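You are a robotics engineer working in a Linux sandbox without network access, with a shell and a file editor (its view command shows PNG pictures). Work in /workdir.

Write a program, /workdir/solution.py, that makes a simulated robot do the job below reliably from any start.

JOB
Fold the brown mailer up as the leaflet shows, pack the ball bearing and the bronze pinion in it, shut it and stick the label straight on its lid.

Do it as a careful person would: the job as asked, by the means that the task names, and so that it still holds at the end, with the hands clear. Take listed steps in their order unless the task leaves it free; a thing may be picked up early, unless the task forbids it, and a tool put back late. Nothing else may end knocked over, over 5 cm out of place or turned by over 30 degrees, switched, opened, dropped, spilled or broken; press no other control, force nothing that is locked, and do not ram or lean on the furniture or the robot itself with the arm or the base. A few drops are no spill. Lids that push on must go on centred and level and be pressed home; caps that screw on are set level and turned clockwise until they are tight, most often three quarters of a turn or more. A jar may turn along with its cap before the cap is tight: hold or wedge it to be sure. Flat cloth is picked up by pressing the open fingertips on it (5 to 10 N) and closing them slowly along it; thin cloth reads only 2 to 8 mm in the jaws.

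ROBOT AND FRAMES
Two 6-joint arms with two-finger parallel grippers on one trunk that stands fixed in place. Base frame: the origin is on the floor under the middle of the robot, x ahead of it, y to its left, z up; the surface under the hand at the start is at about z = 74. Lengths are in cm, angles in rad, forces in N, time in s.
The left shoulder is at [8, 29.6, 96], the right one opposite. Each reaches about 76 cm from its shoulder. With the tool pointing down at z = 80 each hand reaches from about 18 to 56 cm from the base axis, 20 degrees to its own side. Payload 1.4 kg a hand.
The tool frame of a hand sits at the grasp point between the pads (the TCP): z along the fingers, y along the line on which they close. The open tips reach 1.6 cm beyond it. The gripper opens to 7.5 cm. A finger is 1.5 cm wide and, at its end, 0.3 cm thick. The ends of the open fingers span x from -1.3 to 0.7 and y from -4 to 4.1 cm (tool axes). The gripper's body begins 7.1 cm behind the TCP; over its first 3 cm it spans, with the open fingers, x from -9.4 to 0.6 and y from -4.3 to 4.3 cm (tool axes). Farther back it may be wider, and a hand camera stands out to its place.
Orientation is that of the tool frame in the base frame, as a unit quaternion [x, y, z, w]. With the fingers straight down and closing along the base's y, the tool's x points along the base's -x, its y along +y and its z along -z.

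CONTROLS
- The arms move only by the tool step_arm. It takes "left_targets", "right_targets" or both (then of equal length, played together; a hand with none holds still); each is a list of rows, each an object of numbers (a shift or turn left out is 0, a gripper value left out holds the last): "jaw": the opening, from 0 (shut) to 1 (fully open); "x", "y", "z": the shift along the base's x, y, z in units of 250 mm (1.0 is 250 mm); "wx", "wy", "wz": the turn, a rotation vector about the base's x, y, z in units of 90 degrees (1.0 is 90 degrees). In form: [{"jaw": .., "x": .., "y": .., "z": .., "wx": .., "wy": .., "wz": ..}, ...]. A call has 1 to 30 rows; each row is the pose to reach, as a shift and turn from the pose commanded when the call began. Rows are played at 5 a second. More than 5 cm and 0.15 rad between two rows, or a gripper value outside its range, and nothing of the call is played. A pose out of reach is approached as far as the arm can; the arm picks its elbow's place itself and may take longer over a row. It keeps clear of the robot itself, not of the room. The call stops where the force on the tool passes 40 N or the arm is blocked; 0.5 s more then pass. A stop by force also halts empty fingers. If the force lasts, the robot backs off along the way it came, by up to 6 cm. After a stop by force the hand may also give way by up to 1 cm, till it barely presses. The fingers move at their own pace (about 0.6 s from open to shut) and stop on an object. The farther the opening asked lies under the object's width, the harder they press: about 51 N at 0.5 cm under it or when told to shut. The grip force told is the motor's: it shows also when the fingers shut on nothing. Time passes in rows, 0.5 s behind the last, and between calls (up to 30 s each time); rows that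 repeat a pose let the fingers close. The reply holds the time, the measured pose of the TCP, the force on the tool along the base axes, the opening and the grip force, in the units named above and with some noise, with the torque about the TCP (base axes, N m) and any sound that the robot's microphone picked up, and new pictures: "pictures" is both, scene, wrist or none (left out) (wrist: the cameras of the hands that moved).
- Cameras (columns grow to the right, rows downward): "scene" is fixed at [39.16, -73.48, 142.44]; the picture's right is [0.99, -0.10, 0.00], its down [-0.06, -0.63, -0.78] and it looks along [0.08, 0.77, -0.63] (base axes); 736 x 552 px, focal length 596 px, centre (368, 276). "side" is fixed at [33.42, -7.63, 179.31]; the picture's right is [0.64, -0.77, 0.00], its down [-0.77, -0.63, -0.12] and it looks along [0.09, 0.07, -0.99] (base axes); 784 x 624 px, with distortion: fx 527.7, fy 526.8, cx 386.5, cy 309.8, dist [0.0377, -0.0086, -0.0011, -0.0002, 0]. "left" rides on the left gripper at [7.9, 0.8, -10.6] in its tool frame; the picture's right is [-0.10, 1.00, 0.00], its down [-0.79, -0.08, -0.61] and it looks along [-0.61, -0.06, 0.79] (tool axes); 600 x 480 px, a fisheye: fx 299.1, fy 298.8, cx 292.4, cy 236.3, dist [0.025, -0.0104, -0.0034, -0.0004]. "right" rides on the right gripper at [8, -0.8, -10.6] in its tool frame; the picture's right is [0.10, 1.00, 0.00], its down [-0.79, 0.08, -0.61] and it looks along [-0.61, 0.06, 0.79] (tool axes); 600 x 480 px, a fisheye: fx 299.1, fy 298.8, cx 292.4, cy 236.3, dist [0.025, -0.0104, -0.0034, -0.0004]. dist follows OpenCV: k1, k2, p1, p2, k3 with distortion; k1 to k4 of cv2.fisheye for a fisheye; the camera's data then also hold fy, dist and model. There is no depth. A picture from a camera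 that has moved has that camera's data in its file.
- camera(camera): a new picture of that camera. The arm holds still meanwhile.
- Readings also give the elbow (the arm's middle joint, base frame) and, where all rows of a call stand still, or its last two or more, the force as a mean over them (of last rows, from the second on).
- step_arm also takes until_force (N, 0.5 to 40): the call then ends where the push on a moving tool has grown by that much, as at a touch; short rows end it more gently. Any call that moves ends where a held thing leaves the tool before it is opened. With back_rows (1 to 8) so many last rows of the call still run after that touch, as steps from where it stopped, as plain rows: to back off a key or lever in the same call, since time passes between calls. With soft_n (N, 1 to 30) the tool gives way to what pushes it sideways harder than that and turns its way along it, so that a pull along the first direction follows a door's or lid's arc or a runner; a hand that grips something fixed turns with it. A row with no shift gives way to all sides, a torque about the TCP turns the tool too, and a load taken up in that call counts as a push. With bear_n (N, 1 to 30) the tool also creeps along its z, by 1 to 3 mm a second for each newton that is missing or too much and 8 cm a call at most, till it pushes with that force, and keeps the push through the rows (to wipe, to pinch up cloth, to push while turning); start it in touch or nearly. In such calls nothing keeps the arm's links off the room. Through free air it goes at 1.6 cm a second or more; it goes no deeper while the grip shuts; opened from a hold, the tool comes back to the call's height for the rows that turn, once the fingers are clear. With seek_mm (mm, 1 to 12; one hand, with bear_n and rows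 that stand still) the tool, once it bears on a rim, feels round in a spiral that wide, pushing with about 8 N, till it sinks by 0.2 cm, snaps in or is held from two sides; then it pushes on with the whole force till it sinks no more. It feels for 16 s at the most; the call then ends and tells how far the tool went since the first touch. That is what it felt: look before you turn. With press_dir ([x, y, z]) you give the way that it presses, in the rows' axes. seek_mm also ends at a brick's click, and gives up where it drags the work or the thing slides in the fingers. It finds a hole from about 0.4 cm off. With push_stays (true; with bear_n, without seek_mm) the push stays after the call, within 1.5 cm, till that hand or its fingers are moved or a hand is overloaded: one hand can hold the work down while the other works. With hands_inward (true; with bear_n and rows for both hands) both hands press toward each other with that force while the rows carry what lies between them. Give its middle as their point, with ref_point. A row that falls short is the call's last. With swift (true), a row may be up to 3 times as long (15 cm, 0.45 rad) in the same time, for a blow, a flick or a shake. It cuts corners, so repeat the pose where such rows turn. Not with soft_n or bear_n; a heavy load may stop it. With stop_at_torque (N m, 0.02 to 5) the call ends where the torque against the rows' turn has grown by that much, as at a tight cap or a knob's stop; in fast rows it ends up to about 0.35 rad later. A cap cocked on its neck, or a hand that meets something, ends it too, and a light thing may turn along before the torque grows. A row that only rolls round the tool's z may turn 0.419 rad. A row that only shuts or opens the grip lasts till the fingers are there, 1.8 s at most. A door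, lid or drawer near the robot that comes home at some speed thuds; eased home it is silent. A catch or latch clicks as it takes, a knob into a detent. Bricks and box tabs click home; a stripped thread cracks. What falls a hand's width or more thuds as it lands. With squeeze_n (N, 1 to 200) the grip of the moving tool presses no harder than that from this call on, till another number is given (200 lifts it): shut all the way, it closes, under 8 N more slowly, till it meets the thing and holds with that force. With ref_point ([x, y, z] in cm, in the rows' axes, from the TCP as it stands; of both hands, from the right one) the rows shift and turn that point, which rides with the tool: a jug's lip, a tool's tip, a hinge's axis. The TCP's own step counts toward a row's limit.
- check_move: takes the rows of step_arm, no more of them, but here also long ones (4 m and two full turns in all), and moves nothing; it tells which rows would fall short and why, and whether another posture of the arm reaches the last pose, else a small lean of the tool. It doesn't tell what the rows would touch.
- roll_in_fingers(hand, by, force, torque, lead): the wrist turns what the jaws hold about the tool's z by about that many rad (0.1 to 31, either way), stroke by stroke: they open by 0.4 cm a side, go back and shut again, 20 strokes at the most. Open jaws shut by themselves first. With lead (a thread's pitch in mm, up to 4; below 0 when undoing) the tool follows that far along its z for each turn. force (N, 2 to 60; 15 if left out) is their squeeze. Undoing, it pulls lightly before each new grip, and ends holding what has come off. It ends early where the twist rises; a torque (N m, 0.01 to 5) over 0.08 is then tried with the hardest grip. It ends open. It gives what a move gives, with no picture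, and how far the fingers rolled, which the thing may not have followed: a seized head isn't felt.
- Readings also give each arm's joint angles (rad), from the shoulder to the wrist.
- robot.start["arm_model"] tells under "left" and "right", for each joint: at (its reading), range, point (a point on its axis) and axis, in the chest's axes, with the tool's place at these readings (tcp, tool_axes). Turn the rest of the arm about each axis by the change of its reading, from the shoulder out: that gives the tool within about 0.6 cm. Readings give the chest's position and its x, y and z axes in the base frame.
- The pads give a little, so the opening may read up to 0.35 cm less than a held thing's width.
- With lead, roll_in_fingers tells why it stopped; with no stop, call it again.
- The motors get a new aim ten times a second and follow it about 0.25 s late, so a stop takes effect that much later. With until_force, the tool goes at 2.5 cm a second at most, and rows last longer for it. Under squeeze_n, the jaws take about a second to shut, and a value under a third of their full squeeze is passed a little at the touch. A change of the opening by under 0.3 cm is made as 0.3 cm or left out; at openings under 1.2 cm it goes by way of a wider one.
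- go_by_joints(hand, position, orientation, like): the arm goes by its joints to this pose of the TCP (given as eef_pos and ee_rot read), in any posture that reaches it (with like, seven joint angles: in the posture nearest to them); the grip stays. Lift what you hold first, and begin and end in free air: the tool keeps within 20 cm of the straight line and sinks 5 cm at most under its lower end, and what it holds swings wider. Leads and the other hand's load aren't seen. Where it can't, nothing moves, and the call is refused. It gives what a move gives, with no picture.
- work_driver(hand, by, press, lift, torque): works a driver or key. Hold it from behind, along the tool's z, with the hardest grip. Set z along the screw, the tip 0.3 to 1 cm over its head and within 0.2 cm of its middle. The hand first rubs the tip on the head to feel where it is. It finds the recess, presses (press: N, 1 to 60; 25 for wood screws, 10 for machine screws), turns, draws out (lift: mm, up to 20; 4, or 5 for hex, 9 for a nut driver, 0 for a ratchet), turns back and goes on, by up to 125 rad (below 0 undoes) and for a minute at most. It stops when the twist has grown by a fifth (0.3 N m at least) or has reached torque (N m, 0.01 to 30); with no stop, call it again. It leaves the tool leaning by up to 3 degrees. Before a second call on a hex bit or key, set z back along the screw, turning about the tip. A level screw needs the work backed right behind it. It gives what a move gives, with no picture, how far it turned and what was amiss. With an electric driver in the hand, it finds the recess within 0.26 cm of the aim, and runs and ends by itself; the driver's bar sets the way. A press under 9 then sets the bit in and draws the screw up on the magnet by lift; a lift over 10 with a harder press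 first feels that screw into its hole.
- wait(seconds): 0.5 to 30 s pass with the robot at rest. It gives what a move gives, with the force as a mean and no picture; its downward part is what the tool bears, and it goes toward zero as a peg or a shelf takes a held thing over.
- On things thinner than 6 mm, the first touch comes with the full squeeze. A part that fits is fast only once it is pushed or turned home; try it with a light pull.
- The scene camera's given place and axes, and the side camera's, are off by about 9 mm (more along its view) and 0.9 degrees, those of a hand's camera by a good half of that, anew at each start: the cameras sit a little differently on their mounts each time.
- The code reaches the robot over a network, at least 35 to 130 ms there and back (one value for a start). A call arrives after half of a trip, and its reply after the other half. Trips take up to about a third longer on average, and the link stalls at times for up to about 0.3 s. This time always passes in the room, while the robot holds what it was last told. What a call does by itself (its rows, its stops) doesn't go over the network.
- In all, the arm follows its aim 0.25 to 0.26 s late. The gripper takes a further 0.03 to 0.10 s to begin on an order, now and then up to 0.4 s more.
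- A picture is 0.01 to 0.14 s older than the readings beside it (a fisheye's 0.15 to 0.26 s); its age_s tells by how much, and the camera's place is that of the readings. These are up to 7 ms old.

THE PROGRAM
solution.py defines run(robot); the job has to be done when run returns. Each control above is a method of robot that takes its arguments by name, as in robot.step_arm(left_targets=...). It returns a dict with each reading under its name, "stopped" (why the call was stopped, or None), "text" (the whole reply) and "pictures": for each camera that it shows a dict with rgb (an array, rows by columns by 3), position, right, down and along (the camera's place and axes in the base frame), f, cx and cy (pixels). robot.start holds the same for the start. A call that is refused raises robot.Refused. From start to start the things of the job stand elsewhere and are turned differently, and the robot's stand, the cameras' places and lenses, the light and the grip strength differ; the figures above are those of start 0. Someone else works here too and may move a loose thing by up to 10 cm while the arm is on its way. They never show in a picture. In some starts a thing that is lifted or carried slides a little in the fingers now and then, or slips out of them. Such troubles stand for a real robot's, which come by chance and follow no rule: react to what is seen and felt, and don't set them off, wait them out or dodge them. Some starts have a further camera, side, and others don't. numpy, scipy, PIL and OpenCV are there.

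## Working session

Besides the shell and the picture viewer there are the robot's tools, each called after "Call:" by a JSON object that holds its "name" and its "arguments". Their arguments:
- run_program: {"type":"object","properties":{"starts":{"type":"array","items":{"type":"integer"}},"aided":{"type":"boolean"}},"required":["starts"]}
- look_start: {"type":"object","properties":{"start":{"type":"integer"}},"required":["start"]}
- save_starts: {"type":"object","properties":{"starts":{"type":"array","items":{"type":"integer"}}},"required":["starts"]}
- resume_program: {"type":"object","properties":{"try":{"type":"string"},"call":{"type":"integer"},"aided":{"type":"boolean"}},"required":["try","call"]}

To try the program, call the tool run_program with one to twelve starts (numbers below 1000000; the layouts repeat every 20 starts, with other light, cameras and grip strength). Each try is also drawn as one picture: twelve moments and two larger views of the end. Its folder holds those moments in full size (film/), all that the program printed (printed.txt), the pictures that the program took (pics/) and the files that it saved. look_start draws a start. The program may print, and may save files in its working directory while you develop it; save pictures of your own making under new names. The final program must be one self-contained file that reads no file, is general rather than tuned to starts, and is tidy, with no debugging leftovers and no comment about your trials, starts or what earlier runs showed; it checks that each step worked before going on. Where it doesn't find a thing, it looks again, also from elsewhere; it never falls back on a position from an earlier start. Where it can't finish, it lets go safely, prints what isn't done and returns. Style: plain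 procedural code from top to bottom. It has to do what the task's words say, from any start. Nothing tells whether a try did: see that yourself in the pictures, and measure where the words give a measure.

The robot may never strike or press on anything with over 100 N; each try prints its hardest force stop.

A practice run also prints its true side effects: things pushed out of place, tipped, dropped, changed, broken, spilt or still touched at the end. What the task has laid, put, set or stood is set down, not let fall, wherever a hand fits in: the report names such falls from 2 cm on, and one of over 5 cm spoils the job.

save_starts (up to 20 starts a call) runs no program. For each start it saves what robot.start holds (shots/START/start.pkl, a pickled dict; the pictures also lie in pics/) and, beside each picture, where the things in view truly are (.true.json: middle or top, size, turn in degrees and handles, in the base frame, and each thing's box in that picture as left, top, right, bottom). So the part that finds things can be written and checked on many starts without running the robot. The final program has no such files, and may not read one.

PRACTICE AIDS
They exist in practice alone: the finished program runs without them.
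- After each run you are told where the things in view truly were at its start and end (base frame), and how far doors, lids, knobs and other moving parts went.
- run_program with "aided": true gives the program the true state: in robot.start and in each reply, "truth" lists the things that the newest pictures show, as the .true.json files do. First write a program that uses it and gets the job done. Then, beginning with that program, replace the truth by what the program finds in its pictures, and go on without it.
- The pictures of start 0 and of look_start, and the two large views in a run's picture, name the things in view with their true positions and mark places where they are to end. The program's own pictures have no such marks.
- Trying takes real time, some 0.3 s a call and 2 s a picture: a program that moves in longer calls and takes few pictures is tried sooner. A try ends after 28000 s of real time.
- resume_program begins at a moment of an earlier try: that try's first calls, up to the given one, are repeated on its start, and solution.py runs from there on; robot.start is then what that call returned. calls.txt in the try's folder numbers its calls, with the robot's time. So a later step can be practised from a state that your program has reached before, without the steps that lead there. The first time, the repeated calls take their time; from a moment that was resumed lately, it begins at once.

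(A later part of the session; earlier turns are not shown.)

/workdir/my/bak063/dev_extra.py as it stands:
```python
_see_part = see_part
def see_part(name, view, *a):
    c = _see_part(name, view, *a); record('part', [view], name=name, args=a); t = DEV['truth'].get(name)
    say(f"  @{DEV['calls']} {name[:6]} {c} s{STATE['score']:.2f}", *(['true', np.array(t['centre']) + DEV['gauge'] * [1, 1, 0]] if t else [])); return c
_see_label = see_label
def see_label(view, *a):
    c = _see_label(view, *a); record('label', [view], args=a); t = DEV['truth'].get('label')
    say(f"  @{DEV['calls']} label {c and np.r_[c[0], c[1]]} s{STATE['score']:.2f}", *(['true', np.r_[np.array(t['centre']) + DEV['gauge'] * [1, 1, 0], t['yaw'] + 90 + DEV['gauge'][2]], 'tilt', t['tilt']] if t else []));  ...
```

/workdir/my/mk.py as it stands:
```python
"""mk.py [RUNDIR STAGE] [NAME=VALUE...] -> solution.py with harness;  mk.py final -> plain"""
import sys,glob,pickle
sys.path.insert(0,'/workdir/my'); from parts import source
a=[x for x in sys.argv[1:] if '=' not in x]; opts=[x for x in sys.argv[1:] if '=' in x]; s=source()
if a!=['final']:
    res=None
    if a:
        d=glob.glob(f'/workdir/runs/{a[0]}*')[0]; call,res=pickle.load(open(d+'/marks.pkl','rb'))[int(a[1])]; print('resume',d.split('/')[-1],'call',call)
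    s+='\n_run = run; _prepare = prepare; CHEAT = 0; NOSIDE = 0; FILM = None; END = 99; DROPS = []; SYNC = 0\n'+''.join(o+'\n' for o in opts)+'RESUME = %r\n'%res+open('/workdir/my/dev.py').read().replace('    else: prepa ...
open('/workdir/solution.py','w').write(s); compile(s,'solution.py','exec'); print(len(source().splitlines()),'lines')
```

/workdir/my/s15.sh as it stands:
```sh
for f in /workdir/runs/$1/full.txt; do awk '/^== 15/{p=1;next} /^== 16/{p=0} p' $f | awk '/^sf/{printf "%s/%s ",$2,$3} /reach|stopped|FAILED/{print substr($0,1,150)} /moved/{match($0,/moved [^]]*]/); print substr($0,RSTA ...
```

```bash
cd /workdir/my; grep -v "^sf" ../runs/098*/full.txt | sed 's/ z\[[^]]*\]//; s/  */ /g; s/ g[0-9]* / /' | cut -c1-100 | sed -n 3,13p; sh s15.sh '098_*'
```

```text
487 r F[ 5 1 -1] w0.0 rtip[ 6.7 -1.4 2.9] [40.8 3.7 -0.9] t0 
488 l F[6 1 1] w5.66 ltip[ 7 3 18.8] [40.8 3.7 -1.9] t0 
489 l F[4 2 3] w3.51 ltip[ 2.8 3.2 15.3] [40.8 3.7 -1.9] t0 LI=10 TU=121
490 l F[ 1 -1 3] w3.55 ltip[-3.7 3.1 7 ] [40.8 3.7 -1.9] t0 LI=74 TU=119
491 l F[-2 0 1] w6.51 ltip[-4.4 3.4 7.7] [40.8 3.8 -1.9] t0 LI=76 TU=101
492 l F[2 0 4] w6.51 ltip[-5.1 3.2 5.9] [40.8 3.8 -1.9] t0 LI=91 TU=88
493 l F[ 0 1 11] w6.51 ltip[-5.2 3.3 5.8] [40.8 3.8 -1.9] t0 
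494 l F[-1 -1 -2] w6.51 ltip[-4.7 3 9.1] [40.8 3.8 -1.9] t0 
495 l F[1 0 0] w6.83 r F[4 2 0] w7.49 g0 ltip[-4.3 16 18.1] rtip[ -5.5 -20.1 15 ] z[ 24.2 0.5 -51.6]
 @499 box [40.8 3.7 -1.3] moved [-0. -0.1 -0.7] n685 ERR [-0. -0. 0.5] [40.8 3.8 -1.9] t0 | LI:92/91
 seen LI 91 want 91 true 91
l0.2/r0.5 l0.2/r0.5 l0.9/r0.5 l1.0/r0.5 l0.7/r0.5 l0.6/r0.5 l0.7/r0.5 l0.2/r0.5 l0.1/r0.1 moved [-0. -0.1 -0.7]
 seen LI 91 want 91 true 91
```

```bash
cd /workdir/my; mkdir -p v099; cp p*.py v099/; python3 mk.py NOSIDE=2 "FILM=(15,15,99)"
```

```text
1497 lines
```

Call:
{"name": "run_program", "arguments": {"starts": [40000,41113,42215,43316,44419,45508,46611,47705], "aided": true}}

```text
start 40000: the program ran to its end; ended at 645 s after 423 calls; force stops 0; side effects: none; picture: runs/099_start40000/film.png
truly, at the start (base frame, cm): brown mailer middle [42.1, 3.9, 74.1], turned -119.0 degrees; ball bearing middle [45.0, 33.3, 76.0], turned -90.0 degrees; brown mailer inside top [42.4, 3.7, 74.3], turned -119.0 degrees; bronze pinion middle [55.0, 33.3, 76.0], turned -90.0 degrees; label middle [47.6, -33.5, 81.5], turned -54.0 degrees; brown mailer right wall top middle [34.5, -9.9, 74.1], turned to 0.0 degrees (shut 90.0, open 0.0); brown mailer right outer wall middle [36.1, -6.9, 74.1], turned to -0.0 degrees (shut 90.0, open 0.0); brown mailer right inner wall middle [32.9, -12.8, 74.1], turned to 0.0 degrees (shut 90.0, open 0.0); brown mailer left front ear middle [40.0, 18.3, 74.1], turned to -0.0 degrees (shut 90.0, open 0.0); brown mailer right front ear middle [28.7, -2.0, 74.1], turned to -0.0 degrees (shut 90.0, open 0.0); brown mailer front wall middle [34.3, 8.2, 74.1], turned to 0.0 degrees (shut 90.0, open 0.0); brown mailer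 right back ear middle [44.2, -10.5, 74.1], turned to 0.0 degrees (shut 90.0, open 0.0); brown mailer left outer wall middle [48.1, 14.8, 74.1], turned to -0.0 degrees (shut 90.0, open 0.0); brown mailer left wall top middle [49.7, 17.7, 74.1], turned to 0.0 degrees (shut 90.0, open 0.0); brown mailer left inner wall middle [51.3, 20.7, 74.1], turned to 0.0 degrees (shut 90.0, open 0.0); brown mailer back wall middle [49.9, -0.4, 74.1], turned to -0.0 degrees (shut 90.0, open 0.0)
truly, at the end (base frame, cm): brown mailer middle [42.6, 1.7, 74.1], turned -76.0 degrees; ball bearing middle [43.7, 5.2, 75.1], turned -80.0 degrees; brown mailer inside top [43.0, 1.8, 74.3], turned -76.0 degrees; bronze pinion middle [40.6, 0.2, 75.1], turned -83.0 degrees; label middle [42.6, -0.4, 80.2], turned -76.0 degrees; brown mailer right wall top middle [44.8, -7.1, 80.3], turned to 89.6 degrees (shut 90.0, open 0.0); brown mailer right front ear middle [41.6, -7.9, 77.1], turned to 89.5 degrees (shut 90.0, open 0.0); brown mailer right outer wall middle [44.9, -7.4, 77.2], turned to 89.5 degrees (shut 90.0, open 0.0); brown mailer right lid wing middle [44.6, -6.2, 77.8], turned to 91.8 degrees (shut 90.0, open 0.0); brown mailer right inner wall middle [44.7, -6.7, 77.3], turned to 89.7 degrees (shut 90.0, open 0.0); label feeder middle [51.2, -30.8, 77.7], turned -54.0 degrees; brown mailer right back ear middle [47.9, -6.3, 77.0], turned to 89.5 degrees (shut 90.0, open 0.0); brown mailer lid middle [42.6, 1.7, 80.0], turned to 91.0 degrees (shut 90.0, open 0.0); brown mailer front wall middle [36.8, 0.2, 77.2], turned to 89.1 degrees (shut 90.0, open 0.0); brown mailer tuck flap middle [37.1, 0.3, 77.1], turned to 88.5 degrees (shut 90.0, open 0.0); parts board middle [50.0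, 33.3, 74.6], turned -90.0 degrees
truly, parts that move: brown mailer right wall top turns from 90 (shut) to 0 (open) degrees: 0 at the start, -0.2 to 98.2 on the way, 89.6 at the end; brown mailer right outer wall turns from 90 (shut) to 0 (open) degrees: -0 at the start, -0.1 to 90.4 on the way, 89.5 at the end; brown mailer right inner wall turns from 90 (shut) to 0 (open) degrees: 0 at the start, 0 to 105.7 on the way, 89.7 at the end; brown mailer left front ear turns from 90 (shut) to 0 (open) degrees: -0 at the start, -78.9 to 164 on the way, 89.5 at the end; brown mailer right front ear turns from 90 (shut) to 0 (open) degrees: -0 at the start, -78.9 to 162.5 on the way, 89.5 at the end; brown mailer front wall turns from 90 (shut) to 0 (open) degrees: 0 at the start, 0 to 161.6 on the way, 89.1 at the end; brown mailer right back ear turns from 90 (shut) to 0 (open) degrees: 0 at the start, -32.6 to 170.3 on the way, 89.5 at the end; brown mailer left outer wall turns from 90 (shut) to 0 (open) degrees: -0 at the start, -0 to 90.4 on the way, 89.6 at the end

start 41113: the program ran to its end; ended at 670 s after 463 calls; force stops 0; side effects: none; picture: runs/099_start41113/film.png
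truly, at the start (base frame, cm): brown mailer middle [42.6, 0.7, 74.1], turned -76.0 degrees; ball bearing middle [45.3, 34.1, 76.0], turned -91.0 degrees; brown mailer inside top [43.0, 0.8, 74.3], turned -76.0 degrees; bronze pinion middle [55.3, 34.0, 76.0], turned -91.0 degrees; label middle [43.4, -33.5, 81.5], turned -83.0 degrees; brown mailer left inner wall middle [37.9, 19.2, 74.1], turned to 0.0 degrees (shut 90.0, open 0.0); brown mailer left wall top middle [38.7, 16.0, 74.1], turned to 0.0 degrees (shut 90.0, open 0.0); brown mailer left outer wall middle [39.6, 12.7, 74.1], turned to -0.0 degrees (shut 90.0, open 0.0); brown mailer left front ear middle [31.2, 9.8, 74.1], turned to -0.0 degrees (shut 90.0, open 0.0); brown mailer left back ear middle [48.3, 14.1, 74.1], turned to 0.0 degrees (shut 90.0, open 0.0); brown mailer front wall middle [34.0, -1.5, 74.1], turned to 0.0 degrees (shut 90.0, open 0.0); brown mailer right front ear middle [36.9, -12.7, 74.1], turned to -0.0 degrees (shut 90.0, open 0.0); brown mailer back wall middle [51.3, 2.9, 74.1], turned to -0.0 degrees (shut 90.0, open 0.0); parts board middle [50.3, 34.0, 74.6], turned -91.0 degrees; brown mailer left lid wing middle [57.3, 15.2, 74.1], turned to 0.0 degrees (shut 90.0, open 0.0); brown mailer right outer wall middle [45.7, -11.3, 74.1], turned to -0.0 degrees (shut 90.0, open 0.0)
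truly, at the end (base frame, cm): brown mailer middle [42.4, 0.2, 74.1], turned -79.0 degrees; brown mailer inside top [42.8, 0.3, 74.3], turned -79.0 degrees; label middle [42.2, -1.8, 80.2], turned -79.0 degrees; brown mailer right wall top middle [44.2, -8.6, 80.3], turned to 89.6 degrees (shut 90.0, open 0.0); brown mailer right front ear middle [40.9, -9.2, 77.1], turned to 89.5 degrees (shut 90.0, open 0.0); brown mailer right outer wall middle [44.2, -8.9, 77.2], turned to 89.5 degrees (shut 90.0, open 0.0); brown mailer right lid wing middle [44.0, -7.7, 77.8], turned to 91.7 degrees (shut 90.0, open 0.0); brown mailer right inner wall middle [44.1, -8.2, 77.3], turned to 89.7 degrees (shut 90.0, open 0.0); label feeder middle [47.8, -32.9, 77.7], turned -83.0 degrees; brown mailer lid middle [42.5, 0.2, 80.0], turned to 91.1 degrees (shut 90.0, open 0.0); brown mailer front wall middle [36.6, -0.9, 77.2], turned to 89.2 degrees (shut 90.0, open 0.0); brown mailer tuck flap middle [36.9, -0.8, 77.1], turned to 88.5 degrees (shut 90.0, open 0.0); parts board middle [50.3, 34.1, 74.6], turned -90.0 degrees; brown mailer left wall top middle [40.7, 9.1, 80.2], turned to 93.3 degrees (shut 90.0, open 0.0); brown mailer left outer wall middle [40.7, 9.4, 77.2], turned to 89.6 degrees (shut 90.0, open 0.0); brown mailer back wall middle [48.2, 1.4, 77.2], turned to 91.2 degrees (shut 90.0, open 0.0)
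truly, parts that move: brown mailer left inner wall turns from 90 (shut) to 0 (open) degrees: 0 at the start, 0 to 106.9 on the way, 86 at the end; brown mailer left wall top turns from 90 (shut) to 0 (open) degrees: 0 at the start, 0 to 95.4 on the way, 93.3 at the end; brown mailer left outer wall turns from 90 (shut) to 0 (open) degrees: -0 at the start, -0 to 90.4 on the way, 89.6 at the end; brown mailer left front ear turns from 90 (shut) to 0 (open) degrees: -0 at the start, -77.7 to 161.3 on the way, 89.5 at the end; brown mailer left back ear turns from 90 (shut) to 0 (open) degrees: 0 at the start, -28.9 to 169 on the way, 89.5 at the end; brown mailer front wall turns from 90 (shut) to 0 (open) degrees: 0 at the start, -0.1 to 161.1 on the way, 89.2 at the end; brown mailer right front ear turns from 90 (shut) to 0 (open) degrees: -0 at the start, -77.7 to 164.2 on the way, 89.5 at the end; brown mailer back wall turns from 90 (shut) to 0 (open) degrees: -0 at the start, -0 to 149.7 on the way, 91.2 at the end

start 42215: the program ran to its end; ended at 625 s after 434 calls; force stops 0; side effects: none; picture: runs/099_start42215/film.png
truly, at the start (base frame, cm): brown mailer middle [43.9, -0.9, 74.1], turned -73.0 degrees; ball bearing middle [44.1, 34.2, 76.0], turned -85.0 degrees; brown mailer inside top [44.3, -0.8, 74.3], turned -73.0 degrees; bronze pinion middle [54.1, 35.1, 76.0], turned -85.0 degrees; label middle [48.5, -31.9, 81.5], turned -89.0 degrees; brown mailer front wall middle [35.4, -3.5, 74.1], turned to 0.0 degrees (shut 90.0, open 0.0); brown mailer right front ear middle [38.9, -14.6, 74.1], turned to -0.0 degrees (shut 90.0, open 0.0); brown mailer left front ear middle [32.1, 7.6, 74.1], turned to -0.0 degrees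 (shut 90.0, open 0.0); brown mailer right outer wall middle [47.5, -12.8, 74.1], turned to -0.0 degrees (shut 90.0, open 0.0); brown mailer right wall top middle [48.5, -16.0, 74.1], turned to 0.0 degrees (shut 90.0, open 0.0); brown mailer left outer wall middle [40.3, 11.0, 74.1], turned to -0.0 degrees (shut 90.0, open 0.0); brown mailer right inner wall middle [49.5, -19.2, 74.1], turned to 0.0 degrees (shut 90.0, open 0.0); parts board middle [49.1, 34.6, 74.6], turned -85.0 degrees; brown mailer left wall top middle [39.3, 14.2, 74.1], turned to 0.0 degrees (shut 90.0, open 0.0); brown mailer back wall middle [52.5, 1.7, 74.1], turned to -0.0 degrees (shut 90.0, open 0.0); brown mailer left inner wall middle [38.3, 17.4, 74.1], turned to 0.0 degrees (shut 90.0, open 0.0)
truly, at the end (base frame, cm): label middle [39.3, 1.7, 80.2], turned -89.0 degrees; brown mailer right wall top middle [39.7, -5.1, 80.2], turned to 90.5 degrees (shut 90.0, open 0.0); brown mailer right outer wall middle [39.7, -5.4, 77.2], turned to 89.6 degrees (shut 90.0, open 0.0); brown mailer right lid wing middle [39.7, -4.2, 77.8], turned to 91.5 degrees (shut 90.0, open 0.0); brown mailer right inner wall middle [39.6, -4.7, 77.2], turned to 88.8 degrees (shut 90.0, open 0.0); brown mailer left wall top middle [39.3, 13.0, 80.2], turned to 92.8 degrees (shut 90.0, open 0.0); brown mailer lid middle [39.5, 3.9, 80.0], turned to 91.1 degrees (shut 90.0, open 0.0); brown mailer front wall middle [33.5, 3.8, 77.2], turned to 89.2 degrees (shut 90.0, open 0.0); brown mailer tuck flap middle [33.8, 3.8, 77.1], turned to 88.5 degrees (shut 90.0, open 0.0); brown mailer left outer wall middle [39.3, 13.3, 77.2], turned to 89.6 degrees (shut 90.0, open 0.0); brown mailer left lid wing middle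 [39.4, 12.1, 77.8], turned to 92.0 degrees (shut 90.0, open 0.0); brown mailer left inner wall middle [39.3, 12.6, 77.2], turned to 86.5 degrees (shut 90.0, open 0.0); parts board middle [49.2, 34.5, 74.6], turned -85.0 degrees; brown mailer back wall middle [45.3, 4.1, 77.2], turned to 91.2 degrees (shut 90.0, open 0.0); label feeder middle [53.0, -31.8, 77.7], turned -89.0 degrees
truly, parts that move: brown mailer front wall turns from 90 (shut) to 0 (open) degrees: 0 at the start, 0 to 161.2 on the way, 89.2 at the end; brown mailer right front ear turns from 90 (shut) to 0 (open) degrees: -0 at the start, -77.9 to 162.1 on the way, 89.5 at the end; brown mailer left front ear turns from 90 (shut) to 0 (open) degrees: -0 at the start, -77.9 to 162.6 on the way, 89.5 at the end; brown mailer right outer wall turns from 90 (shut) to 0 (open) degrees: -0 at the start, -0.3 to 90.4 on the way, 89.6 at the end; brown mailer right wall top turns from 90 (shut) to 0 (open) degrees: 0 at the start, -0.2 to 99.3 on the way, 90.5 at the end; brown mailer left outer wall turns from 90 (shut) to 0 (open) degrees: -0 at the start, -0 to 90.4 on the way, 89.6 at the end; brown mailer right inner wall turns from 90 (shut) to 0 (open) degrees: 0 at the start, 0 to 107 on the way, 88.8 at the end; brown mailer left wall top turns from 90 (shut) to 0 (open) degrees: 0 at the start, 0 to 98.6 on the way, 92.8 at the end

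start 43316: the program ran to its end; ended at 665 s after 446 calls; force stops 0; side effects: none; picture: runs/099_start43316/film.png
truly, at the start (base frame, cm): brown mailer middle [42.6, 3.3, 74.1], turned -94.0 degrees; ball bearing middle [45.0, 33.8, 76.0], turned -92.0 degrees; brown mailer inside top [43.0, 3.3, 74.3], turned -94.0 degrees; bronze pinion middle [55.0, 33.5, 76.0], turned -92.0 degrees; label middle [47.9, -30.0, 81.5], turned -58.0 degrees; brown mailer right front ear middle [33.0, -7.7, 74.1], turned to -0.0 degrees (shut 90.0, open 0.0); brown mailer left front ear middle [34.6, 15.5, 74.1], turned to -0.0 degrees (shut 90.0, open 0.0); brown mailer left wall top middle [43.7, 19.1, 74.1], turned to 0.0 degrees (shut 90.0, open 0.0); brown mailer left outer wall middle [43.4, 15.7, 74.1], turned to -0.0 degrees (shut 90.0, open 0.0); brown mailer right outer wall middle [41.8, -9.1, 74.1], turned to -0.0 degrees (shut 90.0, open 0.0); brown mailer right wall top middle [41.6, -12.4, 74.1], turned to 0.0 degrees (shut 90.0, open 0.0); brown mailer left inner wall middle [43.9, 22.4, 74.1], turned to 0.0 degrees (shut 90.0, open 0.0); brown mailer right inner wall middle [41.3, -15.8, 74.1], turned to 0.0 degrees (shut 90.0, open 0.0); brown mailer front wall middle [33.7, 3.9, 74.1], turned to 0.0 degrees (shut 90.0, open 0.0); brown mailer left back ear middle [52.2, 14.3, 74.1], turned to 0.0 degrees (shut 90.0, open 0.0); brown mailer right back ear middle [50.6, -8.9, 74.1], turned to 0.0 degrees (shut 90.0, open 0.0)
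truly, at the end (base frame, cm): brown mailer middle [42.5, 1.0, 74.1], turned -77.0 degrees; brown mailer inside top [42.9, 1.1, 74.3], turned -77.0 degrees; label middle [42.5, -1.0, 80.2], turned -77.0 degrees; brown mailer right wall top middle [44.5, -7.8, 80.3], turned to 89.6 degrees (shut 90.0, open 0.0); brown mailer right front ear middle [41.3, -8.5, 77.1], turned to 89.5 degrees (shut 90.0, open 0.0); brown mailer right outer wall middle [44.6, -8.1, 77.2], turned to 89.5 degrees (shut 90.0, open 0.0); brown mailer right lid wing middle [44.3, -6.9, 77.8], turned to 92.0 degrees (shut 90.0, open 0.0); label feeder middle [51.8, -27.6, 77.7], turned -58.0 degrees; brown mailer right inner wall middle [44.4, -7.4, 77.3], turned to 89.7 degrees (shut 90.0, open 0.0); brown mailer lid middle [42.6, 1.0, 80.0], turned to 91.1 degrees (shut 90.0, open 0.0); brown mailer front wall middle [36.7, -0.3, 77.2], turned to 89.2 degrees (shut 90.0, open 0.0); brown mailer tuck flap middle [37.0, -0.2, 77.1], turned to 88.5 degrees (shut 90.0, open 0.0); parts board middle [50.0, 33.7, 74.6], turned -92.0 degrees; brown mailer left wall top middle [40.6, 9.8, 80.2], turned to 92.6 degrees (shut 90.0, open 0.0); brown mailer left outer wall middle [40.5, 10.1, 77.2], turned to 89.6 degrees (shut 90.0, open 0.0); brown mailer back wall middle [48.2, 2.3, 77.2], turned to 91.2 degrees (shut 90.0, open 0.0)
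truly, parts that move: brown mailer right front ear turns from 90 (shut) to 0 (open) degrees: -0 at the start, -77.7 to 165 on the way, 89.5 at the end; brown mailer left front ear turns from 90 (shut) to 0 (open) degrees: -0 at the start, -77.7 to 162.3 on the way, 89.5 at the end; brown mailer left wall top turns from 90 (shut) to 0 (open) degrees: 0 at the start, 0 to 98.7 on the way, 92.6 at the end; brown mailer left outer wall turns from 90 (shut) to 0 (open) degrees: -0 at the start, -0 to 90.4 on the way, 89.6 at the end; brown mailer right outer wall turns from 90 (shut) to 0 (open) degrees: -0 at the start, -0.2 to 90.4 on the way, 89.5 at the end; brown mailer right wall top turns from 90 (shut) to 0 (open) degrees: 0 at the start, -0.2 to 98.5 on the way, 89.6 at the end; brown mailer left inner wall turns from 90 (shut) to 0 (open) degrees: 0 at the start, 0 to 108.6 on the way, 86.7 at the end; brown mailer right inner wall turns from 90 (shut) to 0 (open) degrees: 0 at the start, 0 to 107.4 on the way, 89.7 at the end

start 44419: the program ran to its end; ended at 648 s after 453 calls; force stops 0; side effects: none; picture: runs/099_start44419/film.png
truly, at the start (base frame, cm): brown mailer middle [42.7, 4.2, 74.1], turned -98.0 degrees; ball bearing middle [44.7, 35.4, 76.0], turned -88.0 degrees; brown mailer inside top [43.1, 4.1, 74.3], turned -98.0 degrees; bronze pinion middle [54.7, 35.8, 76.0], turned -88.0 degrees; label middle [48.0, -33.5, 81.5], turned -74.0 degrees; brown mailer right front ear middle [32.4, -6.1, 74.1], turned to -0.0 degrees (shut 90.0, open 0.0); brown mailer right wall top middle [40.5, -11.4, 74.1], turned to 0.0 degrees (shut 90.0, open 0.0); brown mailer right outer wall middle [41.0, -8.1, 74.1],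 turned to -0.0 degrees (shut 90.0, open 0.0); brown mailer front wall middle [33.9, 5.5, 74.1], turned to 0.0 degrees (shut 90.0, open 0.0); brown mailer right inner wall middle [40.0, -14.7, 74.1], turned to 0.0 degrees (shut 90.0, open 0.0); brown mailer right back ear middle [49.8, -8.6, 74.1], turned to 0.0 degrees (shut 90.0, open 0.0); brown mailer left front ear middle [35.6, 16.9, 74.1], turned to -0.0 degrees (shut 90.0, open 0.0); parts board middle [49.7, 35.6, 74.6], turned -88.0 degrees; brown mailer back wall middle [51.6, 2.9, 74.1], turned to -0.0 degrees (shut 90.0, open 0.0); brown mailer left outer wall middle [44.5, 16.5, 74.1], turned to -0.0 degrees (shut 90.0, open 0.0); brown mailer left inner wall middle [45.4, 23.1, 74.1], turned to 0.0 degrees (shut 90.0, open 0.0)
truly, at the end (base frame, cm): brown mailer middle [42.8, 1.2, 74.1], turned -77.0 degrees; brown mailer inside top [43.1, 1.3, 74.3], turned -77.0 degrees; label middle [42.7, -0.8, 80.2], turned -77.0 degrees; brown mailer right wall top middle [44.8, -7.6, 80.3], turned to 89.2 degrees (shut 90.0, open 0.0); brown mailer right front ear middle [41.6, -8.4, 77.1], turned to 89.5 degrees (shut 90.0, open 0.0); brown mailer right outer wall middle [44.9, -7.9, 77.2], turned to 89.5 degrees (shut 90.0, open 0.0); brown mailer right lid wing middle [44.6, -6.7, 77.8], turned to 91.7 degrees (shut 90.0, open 0.0); brown mailer right inner wall middle [44.7, -7.2, 77.3], turned to 90.1 degrees (shut 90.0, open 0.0); label feeder middle [52.3, -32.3, 77.7], turned -74.0 degrees; brown mailer lid middle [42.8, 1.2, 80.0], turned to 91.1 degrees (shut 90.0, open 0.0); brown mailer front wall middle [37.0, -0.2, 77.2], turned to 89.2 degrees (shut 90.0, open 0.0); brown mailer tuck flap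 middle [37.3, -0.1, 77.1], turned to 88.5 degrees (shut 90.0, open 0.0); parts board middle [49.8, 35.5, 74.6], turned -87.0 degrees; brown mailer left wall top middle [40.7, 10.0, 80.2], turned to 93.4 degrees (shut 90.0, open 0.0); brown mailer left outer wall middle [40.7, 10.3, 77.2], turned to 89.6 degrees (shut 90.0, open 0.0); brown mailer back wall middle [48.4, 2.5, 77.2], turned to 91.2 degrees (shut 90.0, open 0.0)
truly, parts that move: brown mailer right front ear turns from 90 (shut) to 0 (open) degrees: -0 at the start, -62 to 160.8 on the way, 89.5 at the end; brown mailer right wall top turns from 90 (shut) to 0 (open) degrees: 0 at the start, -0.2 to 99.3 on the way, 89.2 at the end; brown mailer right outer wall turns from 90 (shut) to 0 (open) degrees: -0 at the start, -0.3 to 90.4 on the way, 89.5 at the end; brown mailer front wall turns from 90 (shut) to 0 (open) degrees: 0 at the start, 0 to 157.3 on the way, 89.2 at the end; brown mailer right inner wall turns from 90 (shut) to 0 (open) degrees: 0 at the start, 0 to 107.4 on the way, 90.1 at the end; brown mailer right back ear turns from 90 (shut) to 0 (open) degrees: 0 at the start, -30.5 to 167.4 on the way, 89.5 at the end; brown mailer left front ear turns from 90 (shut) to 0 (open) degrees: -0 at the start, -62 to 162.8 on the way, 89.5 at the end; brown mailer back wall turns from 90 (shut) to 0 (open) degrees: -0 at the start, -0 to 150.2 on the way, 91.2 at the end

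start 45508: the program ran to its end; ended at 628 s after 412 calls; force stops 0; side effects: none; picture: runs/099_start45508/film.png
truly, at the start (base frame, cm): brown mailer middle [45.0, 4.8, 74.1], turned -107.0 degrees; ball bearing middle [44.0, 35.1, 76.0], turned -90.0 degrees; brown mailer inside top [45.4, 4.7, 74.3], turned -107.0 degrees; bronze pinion middle [54.0, 35.1, 76.0], turned -90.0 degrees; label middle [47.1, -28.9, 81.5], turned -99.0 degrees; brown mailer right front ear middle [33.2, -3.7, 74.1], turned to -0.0 degrees (shut 90.0, open 0.0); brown mailer right inner wall middle [39.4, -13.4, 74.1], turned to 0.0 degrees (shut 90.0, open 0.0); brown mailer right wall top middle [40.4, -10.3, 74.1], turned to 0.0 degrees (shut 90.0, open 0.0); brown mailer right outer wall middle [41.4, -7.0, 74.1], turned to -0.0 degrees (shut 90.0, open 0.0); brown mailer front wall middle [36.4, 7.4, 74.1], turned to 0.0 degrees (shut 90.0, open 0.0); brown mailer right back ear middle [50.0, -8.8, 74.1], turned to 0.0 degrees (shut 90.0, open 0.0); brown mailer back wall middle [53.6, 2.2, 74.1], turned to -0.0 degrees (shut 90.0, open 0.0); label feeder middle [51.6, -29.6, 77.7], turned -99.0 degrees; brown mailer right lid wing middle [59.0, -10.4, 74.1], turned to 0.0 degrees (shut 90.0, open 0.0); brown mailer left front ear middle [39.9, 18.5, 74.1], turned to -0.0 degrees (shut 90.0, open 0.0); brown mailer left outer wall middle [48.6, 16.7, 74.1], turned to -0.0 degrees (shut 90.0, open 0.0)
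truly, at the end (base frame, cm): brown mailer middle [40.0, 3.6, 74.1], turned -90.0 degrees; ball bearing middle [41.8, 6.5, 75.1], turned -99.0 degrees; brown mailer inside top [40.4, 3.6, 74.3], turned -90.0 degrees; bronze pinion middle [37.9, 2.0, 75.1], turned -97.0 degrees; label middle [39.6, 1.4, 80.2], turned -89.0 degrees; brown mailer right wall top middle [40.1, -5.4, 80.2], turned to 90.6 degrees (shut 90.0, open 0.0); brown mailer right front ear middle [36.7, -5.4, 77.1], turned to 89.5 degrees (shut 90.0, open 0.0); brown mailer right outer wall middle [40.1, -5.7, 77.2], turned to 89.6 degrees (shut 90.0, open 0.0); brown mailer right lid wing middle [40.1, -4.5, 77.8], turned to 92.7 degrees (shut 90.0, open 0.0); brown mailer right inner wall middle [40.1, -5.0, 77.2], turned to 88.7 degrees (shut 90.0, open 0.0); brown mailer lid middle [40.1, 3.6, 80.0], turned to 91.1 degrees (shut 90.0, open 0.0); brown mailer left wall top middle [40.0, 12.6, 80.2], turned to 93.5 degrees (shut 90.0, open 0.0); brown mailer front wall middle [34.1, 3.6, 77.2], turned to 89.2 degrees (shut 90.0, open 0.0); brown mailer tuck flap middle [34.4, 3.6, 77.1], turned to 88.5 degrees (shut 90.0, open 0.0); brown mailer left front ear middle [36.7, 12.6, 77.1], turned to 89.5 degrees (shut 90.0, open 0.0); brown mailer left outer wall middle [40.0, 13.0, 77.2], turned to 89.6 degrees (shut 90.0, open 0.0)
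truly, parts that move: brown mailer right front ear turns from 90 (shut) to 0 (open) degrees: -0 at the start, -76.5 to 162.8 on the way, 89.5 at the end; brown mailer right inner wall turns from 90 (shut) to 0 (open) degrees: 0 at the start, 0 to 107.1 on the way, 88.7 at the end; brown mailer right wall top turns from 90 (shut) to 0 (open) degrees: 0 at the start, -0.2 to 98.8 on the way, 90.6 at the end; brown mailer right outer wall turns from 90 (shut) to 0 (open) degrees: -0 at the start, -0.1 to 90.4 on the way, 89.6 at the end; brown mailer front wall turns from 90 (shut) to 0 (open) degrees: 0 at the start, 0 to 160.8 on the way, 89.2 at the end; brown mailer right back ear turns from 90 (shut) to 0 (open) degrees: 0 at the start, -29.2 to 163.3 on the way, 89.5 at the end; brown mailer back wall turns from 90 (shut) to 0 (open) degrees: -0 at the start, -0 to 149.9 on the way, 91.2 at the end; brown mailer right lid wing turns from 90 (shut) to 0 (open) degrees: 0 at the start, 0 to 172 on the way, 92.7 at the end

start 46611: the program ran to its end; ended at 648 s after 446 calls; force stops 0; side effects: none; picture: runs/099_start46611/film.png
truly, at the start (base frame, cm): brown mailer middle [45.1, 0.6, 74.1], turned -75.0 degrees; ball bearing middle [45.1, 33.3, 76.0], turned -85.0 degrees; brown mailer inside top [45.5, 0.7, 74.3], turned -75.0 degrees; bronze pinion middle [55.0, 34.1, 76.0], turned -85.0 degrees; label middle [46.7, -30.0, 81.5], turned -78.0 degrees; brown mailer front wall middle [36.5, -1.7, 74.1], turned to 0.0 degrees (shut 90.0, open 0.0); brown mailer right front ear middle [39.6, -12.9, 74.1], turned to -0.0 degrees (shut 90.0, open 0.0); brown mailer left front ear middle [33.6, 9.5, 74.1], turned to -0.0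 degrees (shut 90.0, open 0.0); brown mailer right outer wall middle [48.4, -11.4, 74.1], turned to -0.0 degrees (shut 90.0, open 0.0); brown mailer right wall top middle [49.2, -14.7, 74.1], turned to 0.0 degrees (shut 90.0, open 0.0); brown mailer left outer wall middle [41.9, 12.6, 74.1], turned to -0.0 degrees (shut 90.0, open 0.0); brown mailer right inner wall middle [50.1, -17.9, 74.1], turned to 0.0 degrees (shut 90.0, open 0.0); parts board middle [50.1, 33.7, 74.6], turned -85.0 degrees; brown mailer left wall top middle [41.0, 15.8, 74.1], turned to 0.0 degrees (shut 90.0, open 0.0); brown mailer back wall middle [53.8, 2.9, 74.1], turned to -0.0 degrees (shut 90.0, open 0.0); brown mailer left inner wall middle [40.2, 19.0, 74.1], turned to 0.0 degrees (shut 90.0, open 0.0)
truly, at the end (base frame, cm): brown mailer middle [41.7, 1.0, 74.1], turned -77.0 degrees; brown mailer inside top [42.1, 1.1, 74.3], turned -77.0 degrees; label middle [41.7, -1.2, 80.2], turned -77.0 degrees; brown mailer right wall top middle [43.8, -7.8, 80.3], turned to 89.9 degrees (shut 90.0, open 0.0); brown mailer right front ear middle [40.5, -8.6, 77.1], turned to 89.5 degrees (shut 90.0, open 0.0); brown mailer right outer wall middle [43.8, -8.1, 77.2], turned to 89.5 degrees (shut 90.0, open 0.0); brown mailer right lid wing middle [43.6, -6.9, 77.8], turned to 92.1 degrees (shut 90.0, open 0.0); brown mailer right inner wall middle [43.7, -7.4, 77.3], turned to 89.4 degrees (shut 90.0, open 0.0); label feeder middle [51.1, -29.1, 77.7], turned -78.0 degrees; brown mailer lid middle [41.7, 1.0, 80.0], turned to 91.1 degrees (shut 90.0, open 0.0); brown mailer front wall middle [35.9, -0.4, 77.2], turned to 89.2 degrees (shut 90.0, open 0.0); brown mailer tuck flap middle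 [36.2, -0.3, 77.1], turned to 88.5 degrees (shut 90.0, open 0.0); brown mailer left wall top middle [39.6, 9.7, 80.2], turned to 93.3 degrees (shut 90.0, open 0.0); parts board middle [50.1, 33.7, 74.6], turned -85.0 degrees; brown mailer left outer wall middle [39.5, 10.1, 77.2], turned to 89.6 degrees (shut 90.0, open 0.0); brown mailer back wall middle [47.4, 2.3, 77.2], turned to 91.2 degrees (shut 90.0, open 0.0)
truly, parts that move: brown mailer front wall turns from 90 (shut) to 0 (open) degrees: 0 at the start, 0 to 161.1 on the way, 89.2 at the end; brown mailer right front ear turns from 90 (shut) to 0 (open) degrees: -0 at the start, -77.6 to 166.7 on the way, 89.5 at the end; brown mailer left front ear turns from 90 (shut) to 0 (open) degrees: -0 at the start, -77.6 to 162.1 on the way, 89.5 at the end; brown mailer right outer wall turns from 90 (shut) to 0 (open) degrees: -0 at the start, -0.6 to 90.4 on the way, 89.5 at the end; brown mailer right wall top turns from 90 (shut) to 0 (open) degrees: 0 at the start, -0.2 to 99.4 on the way, 89.9 at the end; brown mailer left outer wall turns from 90 (shut) to 0 (open) degrees: -0 at the start, -0 to 90.4 on the way, 89.6 at the end; brown mailer right inner wall turns from 90 (shut) to 0 (open) degrees: 0 at the start, 0 to 108 on the way, 89.4 at the end; brown mailer left wall top turns from 90 (shut) to 0 (open) degrees: 0 at the start, 0 to 98 on the way, 93.3 at the end

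start 47705: the program ran to its end; ended at 646 s after 405 calls; force stops 0; side effects: none; picture: runs/099_start47705/film.png
truly, at the start (base frame, cm): brown mailer middle [42.1, 0.1, 74.1], turned -71.0 degrees; ball bearing middle [45.0, 34.5, 76.0], turned -90.0 degrees; brown mailer inside top [42.5, 0.2, 74.3], turned -71.0 degrees; bronze pinion middle [55.0, 34.4, 76.0], turned -90.0 degrees; label middle [48.8, -28.5, 81.5], turned -112.0 degrees; brown mailer right front ear middle [37.6, -13.8, 74.1], turned to -0.0 degrees (shut 90.0, open 0.0); brown mailer front wall middle [33.7, -2.8, 74.1], turned to 0.0 degrees (shut 90.0, open 0.0); brown mailer right outer wall middle [46.2, -11.7, 74.1], turned to -0.0 degrees (shut 90.0, open 0.0); brown mailer right wall top middle [47.3, -14.9, 74.1], turned to 0.0 degrees (shut 90.0, open 0.0); brown mailer left front ear middle [30.0, 8.2, 74.1], turned to -0.0 degrees (shut 90.0, open 0.0); brown mailer right inner wall middle [48.4, -18.0, 74.1], turned to 0.0 degrees (shut 90.0, open 0.0); brown mailer right back ear middle [54.3, -8.0, 74.1], turned to 0.0 degrees (shut 90.0, open 0.0); brown mailer left outer wall middle [38.1, 11.8, 74.1], turned to -0.0 degrees (shut 90.0, open 0.0); brown mailer back wall middle [50.6, 3.0, 74.1], turned to -0.0 degrees (shut 90.0, open 0.0); brown mailer left wall top middle [37.0, 15.0, 74.1], turned to 0.0 degrees (shut 90.0, open 0.0); label feeder middle [53.0, -30.2, 77.7], turned -112.0 degrees
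truly, at the end (base frame, cm): brown mailer middle [40.4, 3.1, 74.1], turned -89.0 degrees; ball bearing middle [41.8, 6.2, 75.1], turned -98.0 degrees; brown mailer inside top [40.8, 3.1, 74.3], turned -89.0 degrees; bronze pinion middle [38.3, 1.6, 75.1], turned -96.0 degrees; label middle [40.1, 0.9, 80.2], turned -88.0 degrees; brown mailer right wall top middle [40.6, -5.9, 80.2], turned to 91.0 degrees (shut 90.0, open 0.0); brown mailer right outer wall middle [40.7, -6.2, 77.2], turned to 89.6 degrees (shut 90.0, open 0.0); brown mailer right lid wing middle [40.6, -5.0, 77.8], turned to 92.5 degrees (shut 90.0, open 0.0); brown mailer right inner wall middle [40.6, -5.5, 77.2], turned to 88.4 degrees (shut 90.0, open 0.0); brown mailer right back ear middle [43.9, -5.8, 77.0], turned to 89.5 degrees (shut 90.0, open 0.0); brown mailer left wall top middle [40.2, 12.1, 80.2], turned to 93.7 degrees (shut 90.0, open 0.0); brown mailer lid middle [40.4, 3.1, 80.0], turned to 91.1 degrees (shut 90.0, open 0.0); brown mailer front wall middle [34.5, 3.0, 77.2], turned to 89.2 degrees (shut 90.0, open 0.0); brown mailer tuck flap middle [34.8, 3.0, 77.1], turned to 88.5 degrees (shut 90.0, open 0.0); brown mailer left front ear middle [36.9, 12.1, 77.1], turned to 89.5 degrees (shut 90.0, open 0.0); brown mailer left outer wall middle [40.2, 12.5, 77.2], turned to 89.6 degrees (shut 90.0, open 0.0)
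truly, parts that move: brown mailer right front ear turns from 90 (shut) to 0 (open) degrees: -0 at the start, -78 to 163.7 on the way, 89.5 at the end; brown mailer front wall turns from 90 (shut) to 0 (open) degrees: 0 at the start, 0 to 161.2 on the way, 89.2 at the end; brown mailer right outer wall turns from 90 (shut) to 0 (open) degrees: -0 at the start, -0.3 to 90.3 on the way, 89.6 at the end; brown mailer right wall top turns from 90 (shut) to 0 (open) degrees: 0 at the start, -0.2 to 98.8 on the way, 91 at the end; brown mailer left front ear turns from 90 (shut) to 0 (open) degrees: -0 at the start, -78 to 162.4 on the way, 89.5 at the end; brown mailer right inner wall turns from 90 (shut) to 0 (open) degrees: 0 at the start, 0 to 104.8 on the way, 88.4 at the end; brown mailer right back ear turns from 90 (shut) to 0 (open) degrees: 0 at the start, -34.3 to 167.4 on the way, 89.5 at the end; brown mailer left outer wall turns from 90 (shut) to 0 (open) degrees: -0 at the start, -0 to 90.4 on the way, 89.6 at the end
```

```bash
cd /workdir/my; for f in ../runs/099*/full.txt; do echo $f | cut -d/ -f3; awk '/^== 15/{p=1;next} /^== 16/{p=0} p' $f | grep -oE "LI=[0-9]+|TU=[0-9]+|moved [^]]*\]|reach" | tr '\n' ' '; echo; grep -E "FAILED|DRAG|stopped" $f | cut -c1-120 | head -5; done
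```

```text
099_start40000
LI=15 TU=118 LI=74 TU=117 LI=77 TU=100 LI=91 TU=88 moved [-0.  -0.1 -0.9] 
224 l F[0 1 2] w1.3 g0 stopped: stopped in row 2 (left hand): the held thing left the tool; the commanded pose is now th
099_start41113
LI=6 TU=121 LI=73 TU=119 TU=121 LI=77 TU=100 LI=91 TU=88 moved [-0.  -0.  -0.9] 
245 l F[0 0 1] w1.27 g0 stopped: stopped in row 3 (left hand): the held thing left the tool; the commanded pose is now t
406 l F[-2  2  2] w3.42 g3 stopped: stopped in row 1 (left hand): the held thing left the tool; the commanded pose is no
099_start42215
LI=8 TU=121 LI=74 TU=119 LI=76 TU=100 LI=91 TU=88 moved [ 0.  -0.  -0.3] 
099_start43316
LI=6 TU=124 LI=73 TU=121 LI=76 TU=100 LI=91 TU=88 moved [-0.  -0.  -0.6] 
265 r F[-1 -2  1] w3.01 g1 stopped: stopped in row 14 (right hand): the held thing left the tool; the commanded pose is 
099_start44419
LI=8 TU=121 LI=74 TU=119 LI=76 TU=100 LI=91 TU=88 moved [-0.   0.  -0.3] 
099_start45508
LI=6 TU=121 LI=73 LI=75 TU=101 LI=89 TU=91 LI=91 TU=88 moved [-0.2 -0.1 -1.5] 
099_start46611
LI=10 TU=120 LI=74 TU=118 LI=76 TU=100 LI=91 TU=88 moved [-0.  -0.1 -0.8] 
232 l F[1 0 0] w0.85 g60 stopped: stopped in row 2 (left hand): the held thing left the tool; the commanded pose is now 
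099_start47705
LI=6 TU=122 LI=72 TU=120 LI=76 TU=101 LI=90 TU=90 LI=91 TU=88 moved [-0.  -0.1 -0.7] 
```

```bash
cd /workdir/my; python3 mk.py final; wc -l ../solution.py; awk 'length>122' ../solution.py | head; grep -n "holds(" ../solution.py; python3 -m pyflakes ../solution.py 2>/dev/null | head; python3 -c "import ast;ast.parse(open('/workdir/solution.py').read());print('ok')"; grep -n "truth\|open(\|pickle\|imwrite" ../solution.py
```

```text
1497 lines
1497 ../solution.py
1178:def holds(name):
1192:        move(goal(1, grasp + [0, 0, 2.5], R, 1 - holds(name), -down(PARTS[name]['weight'])))
1193:    return holds(name)
ok
```

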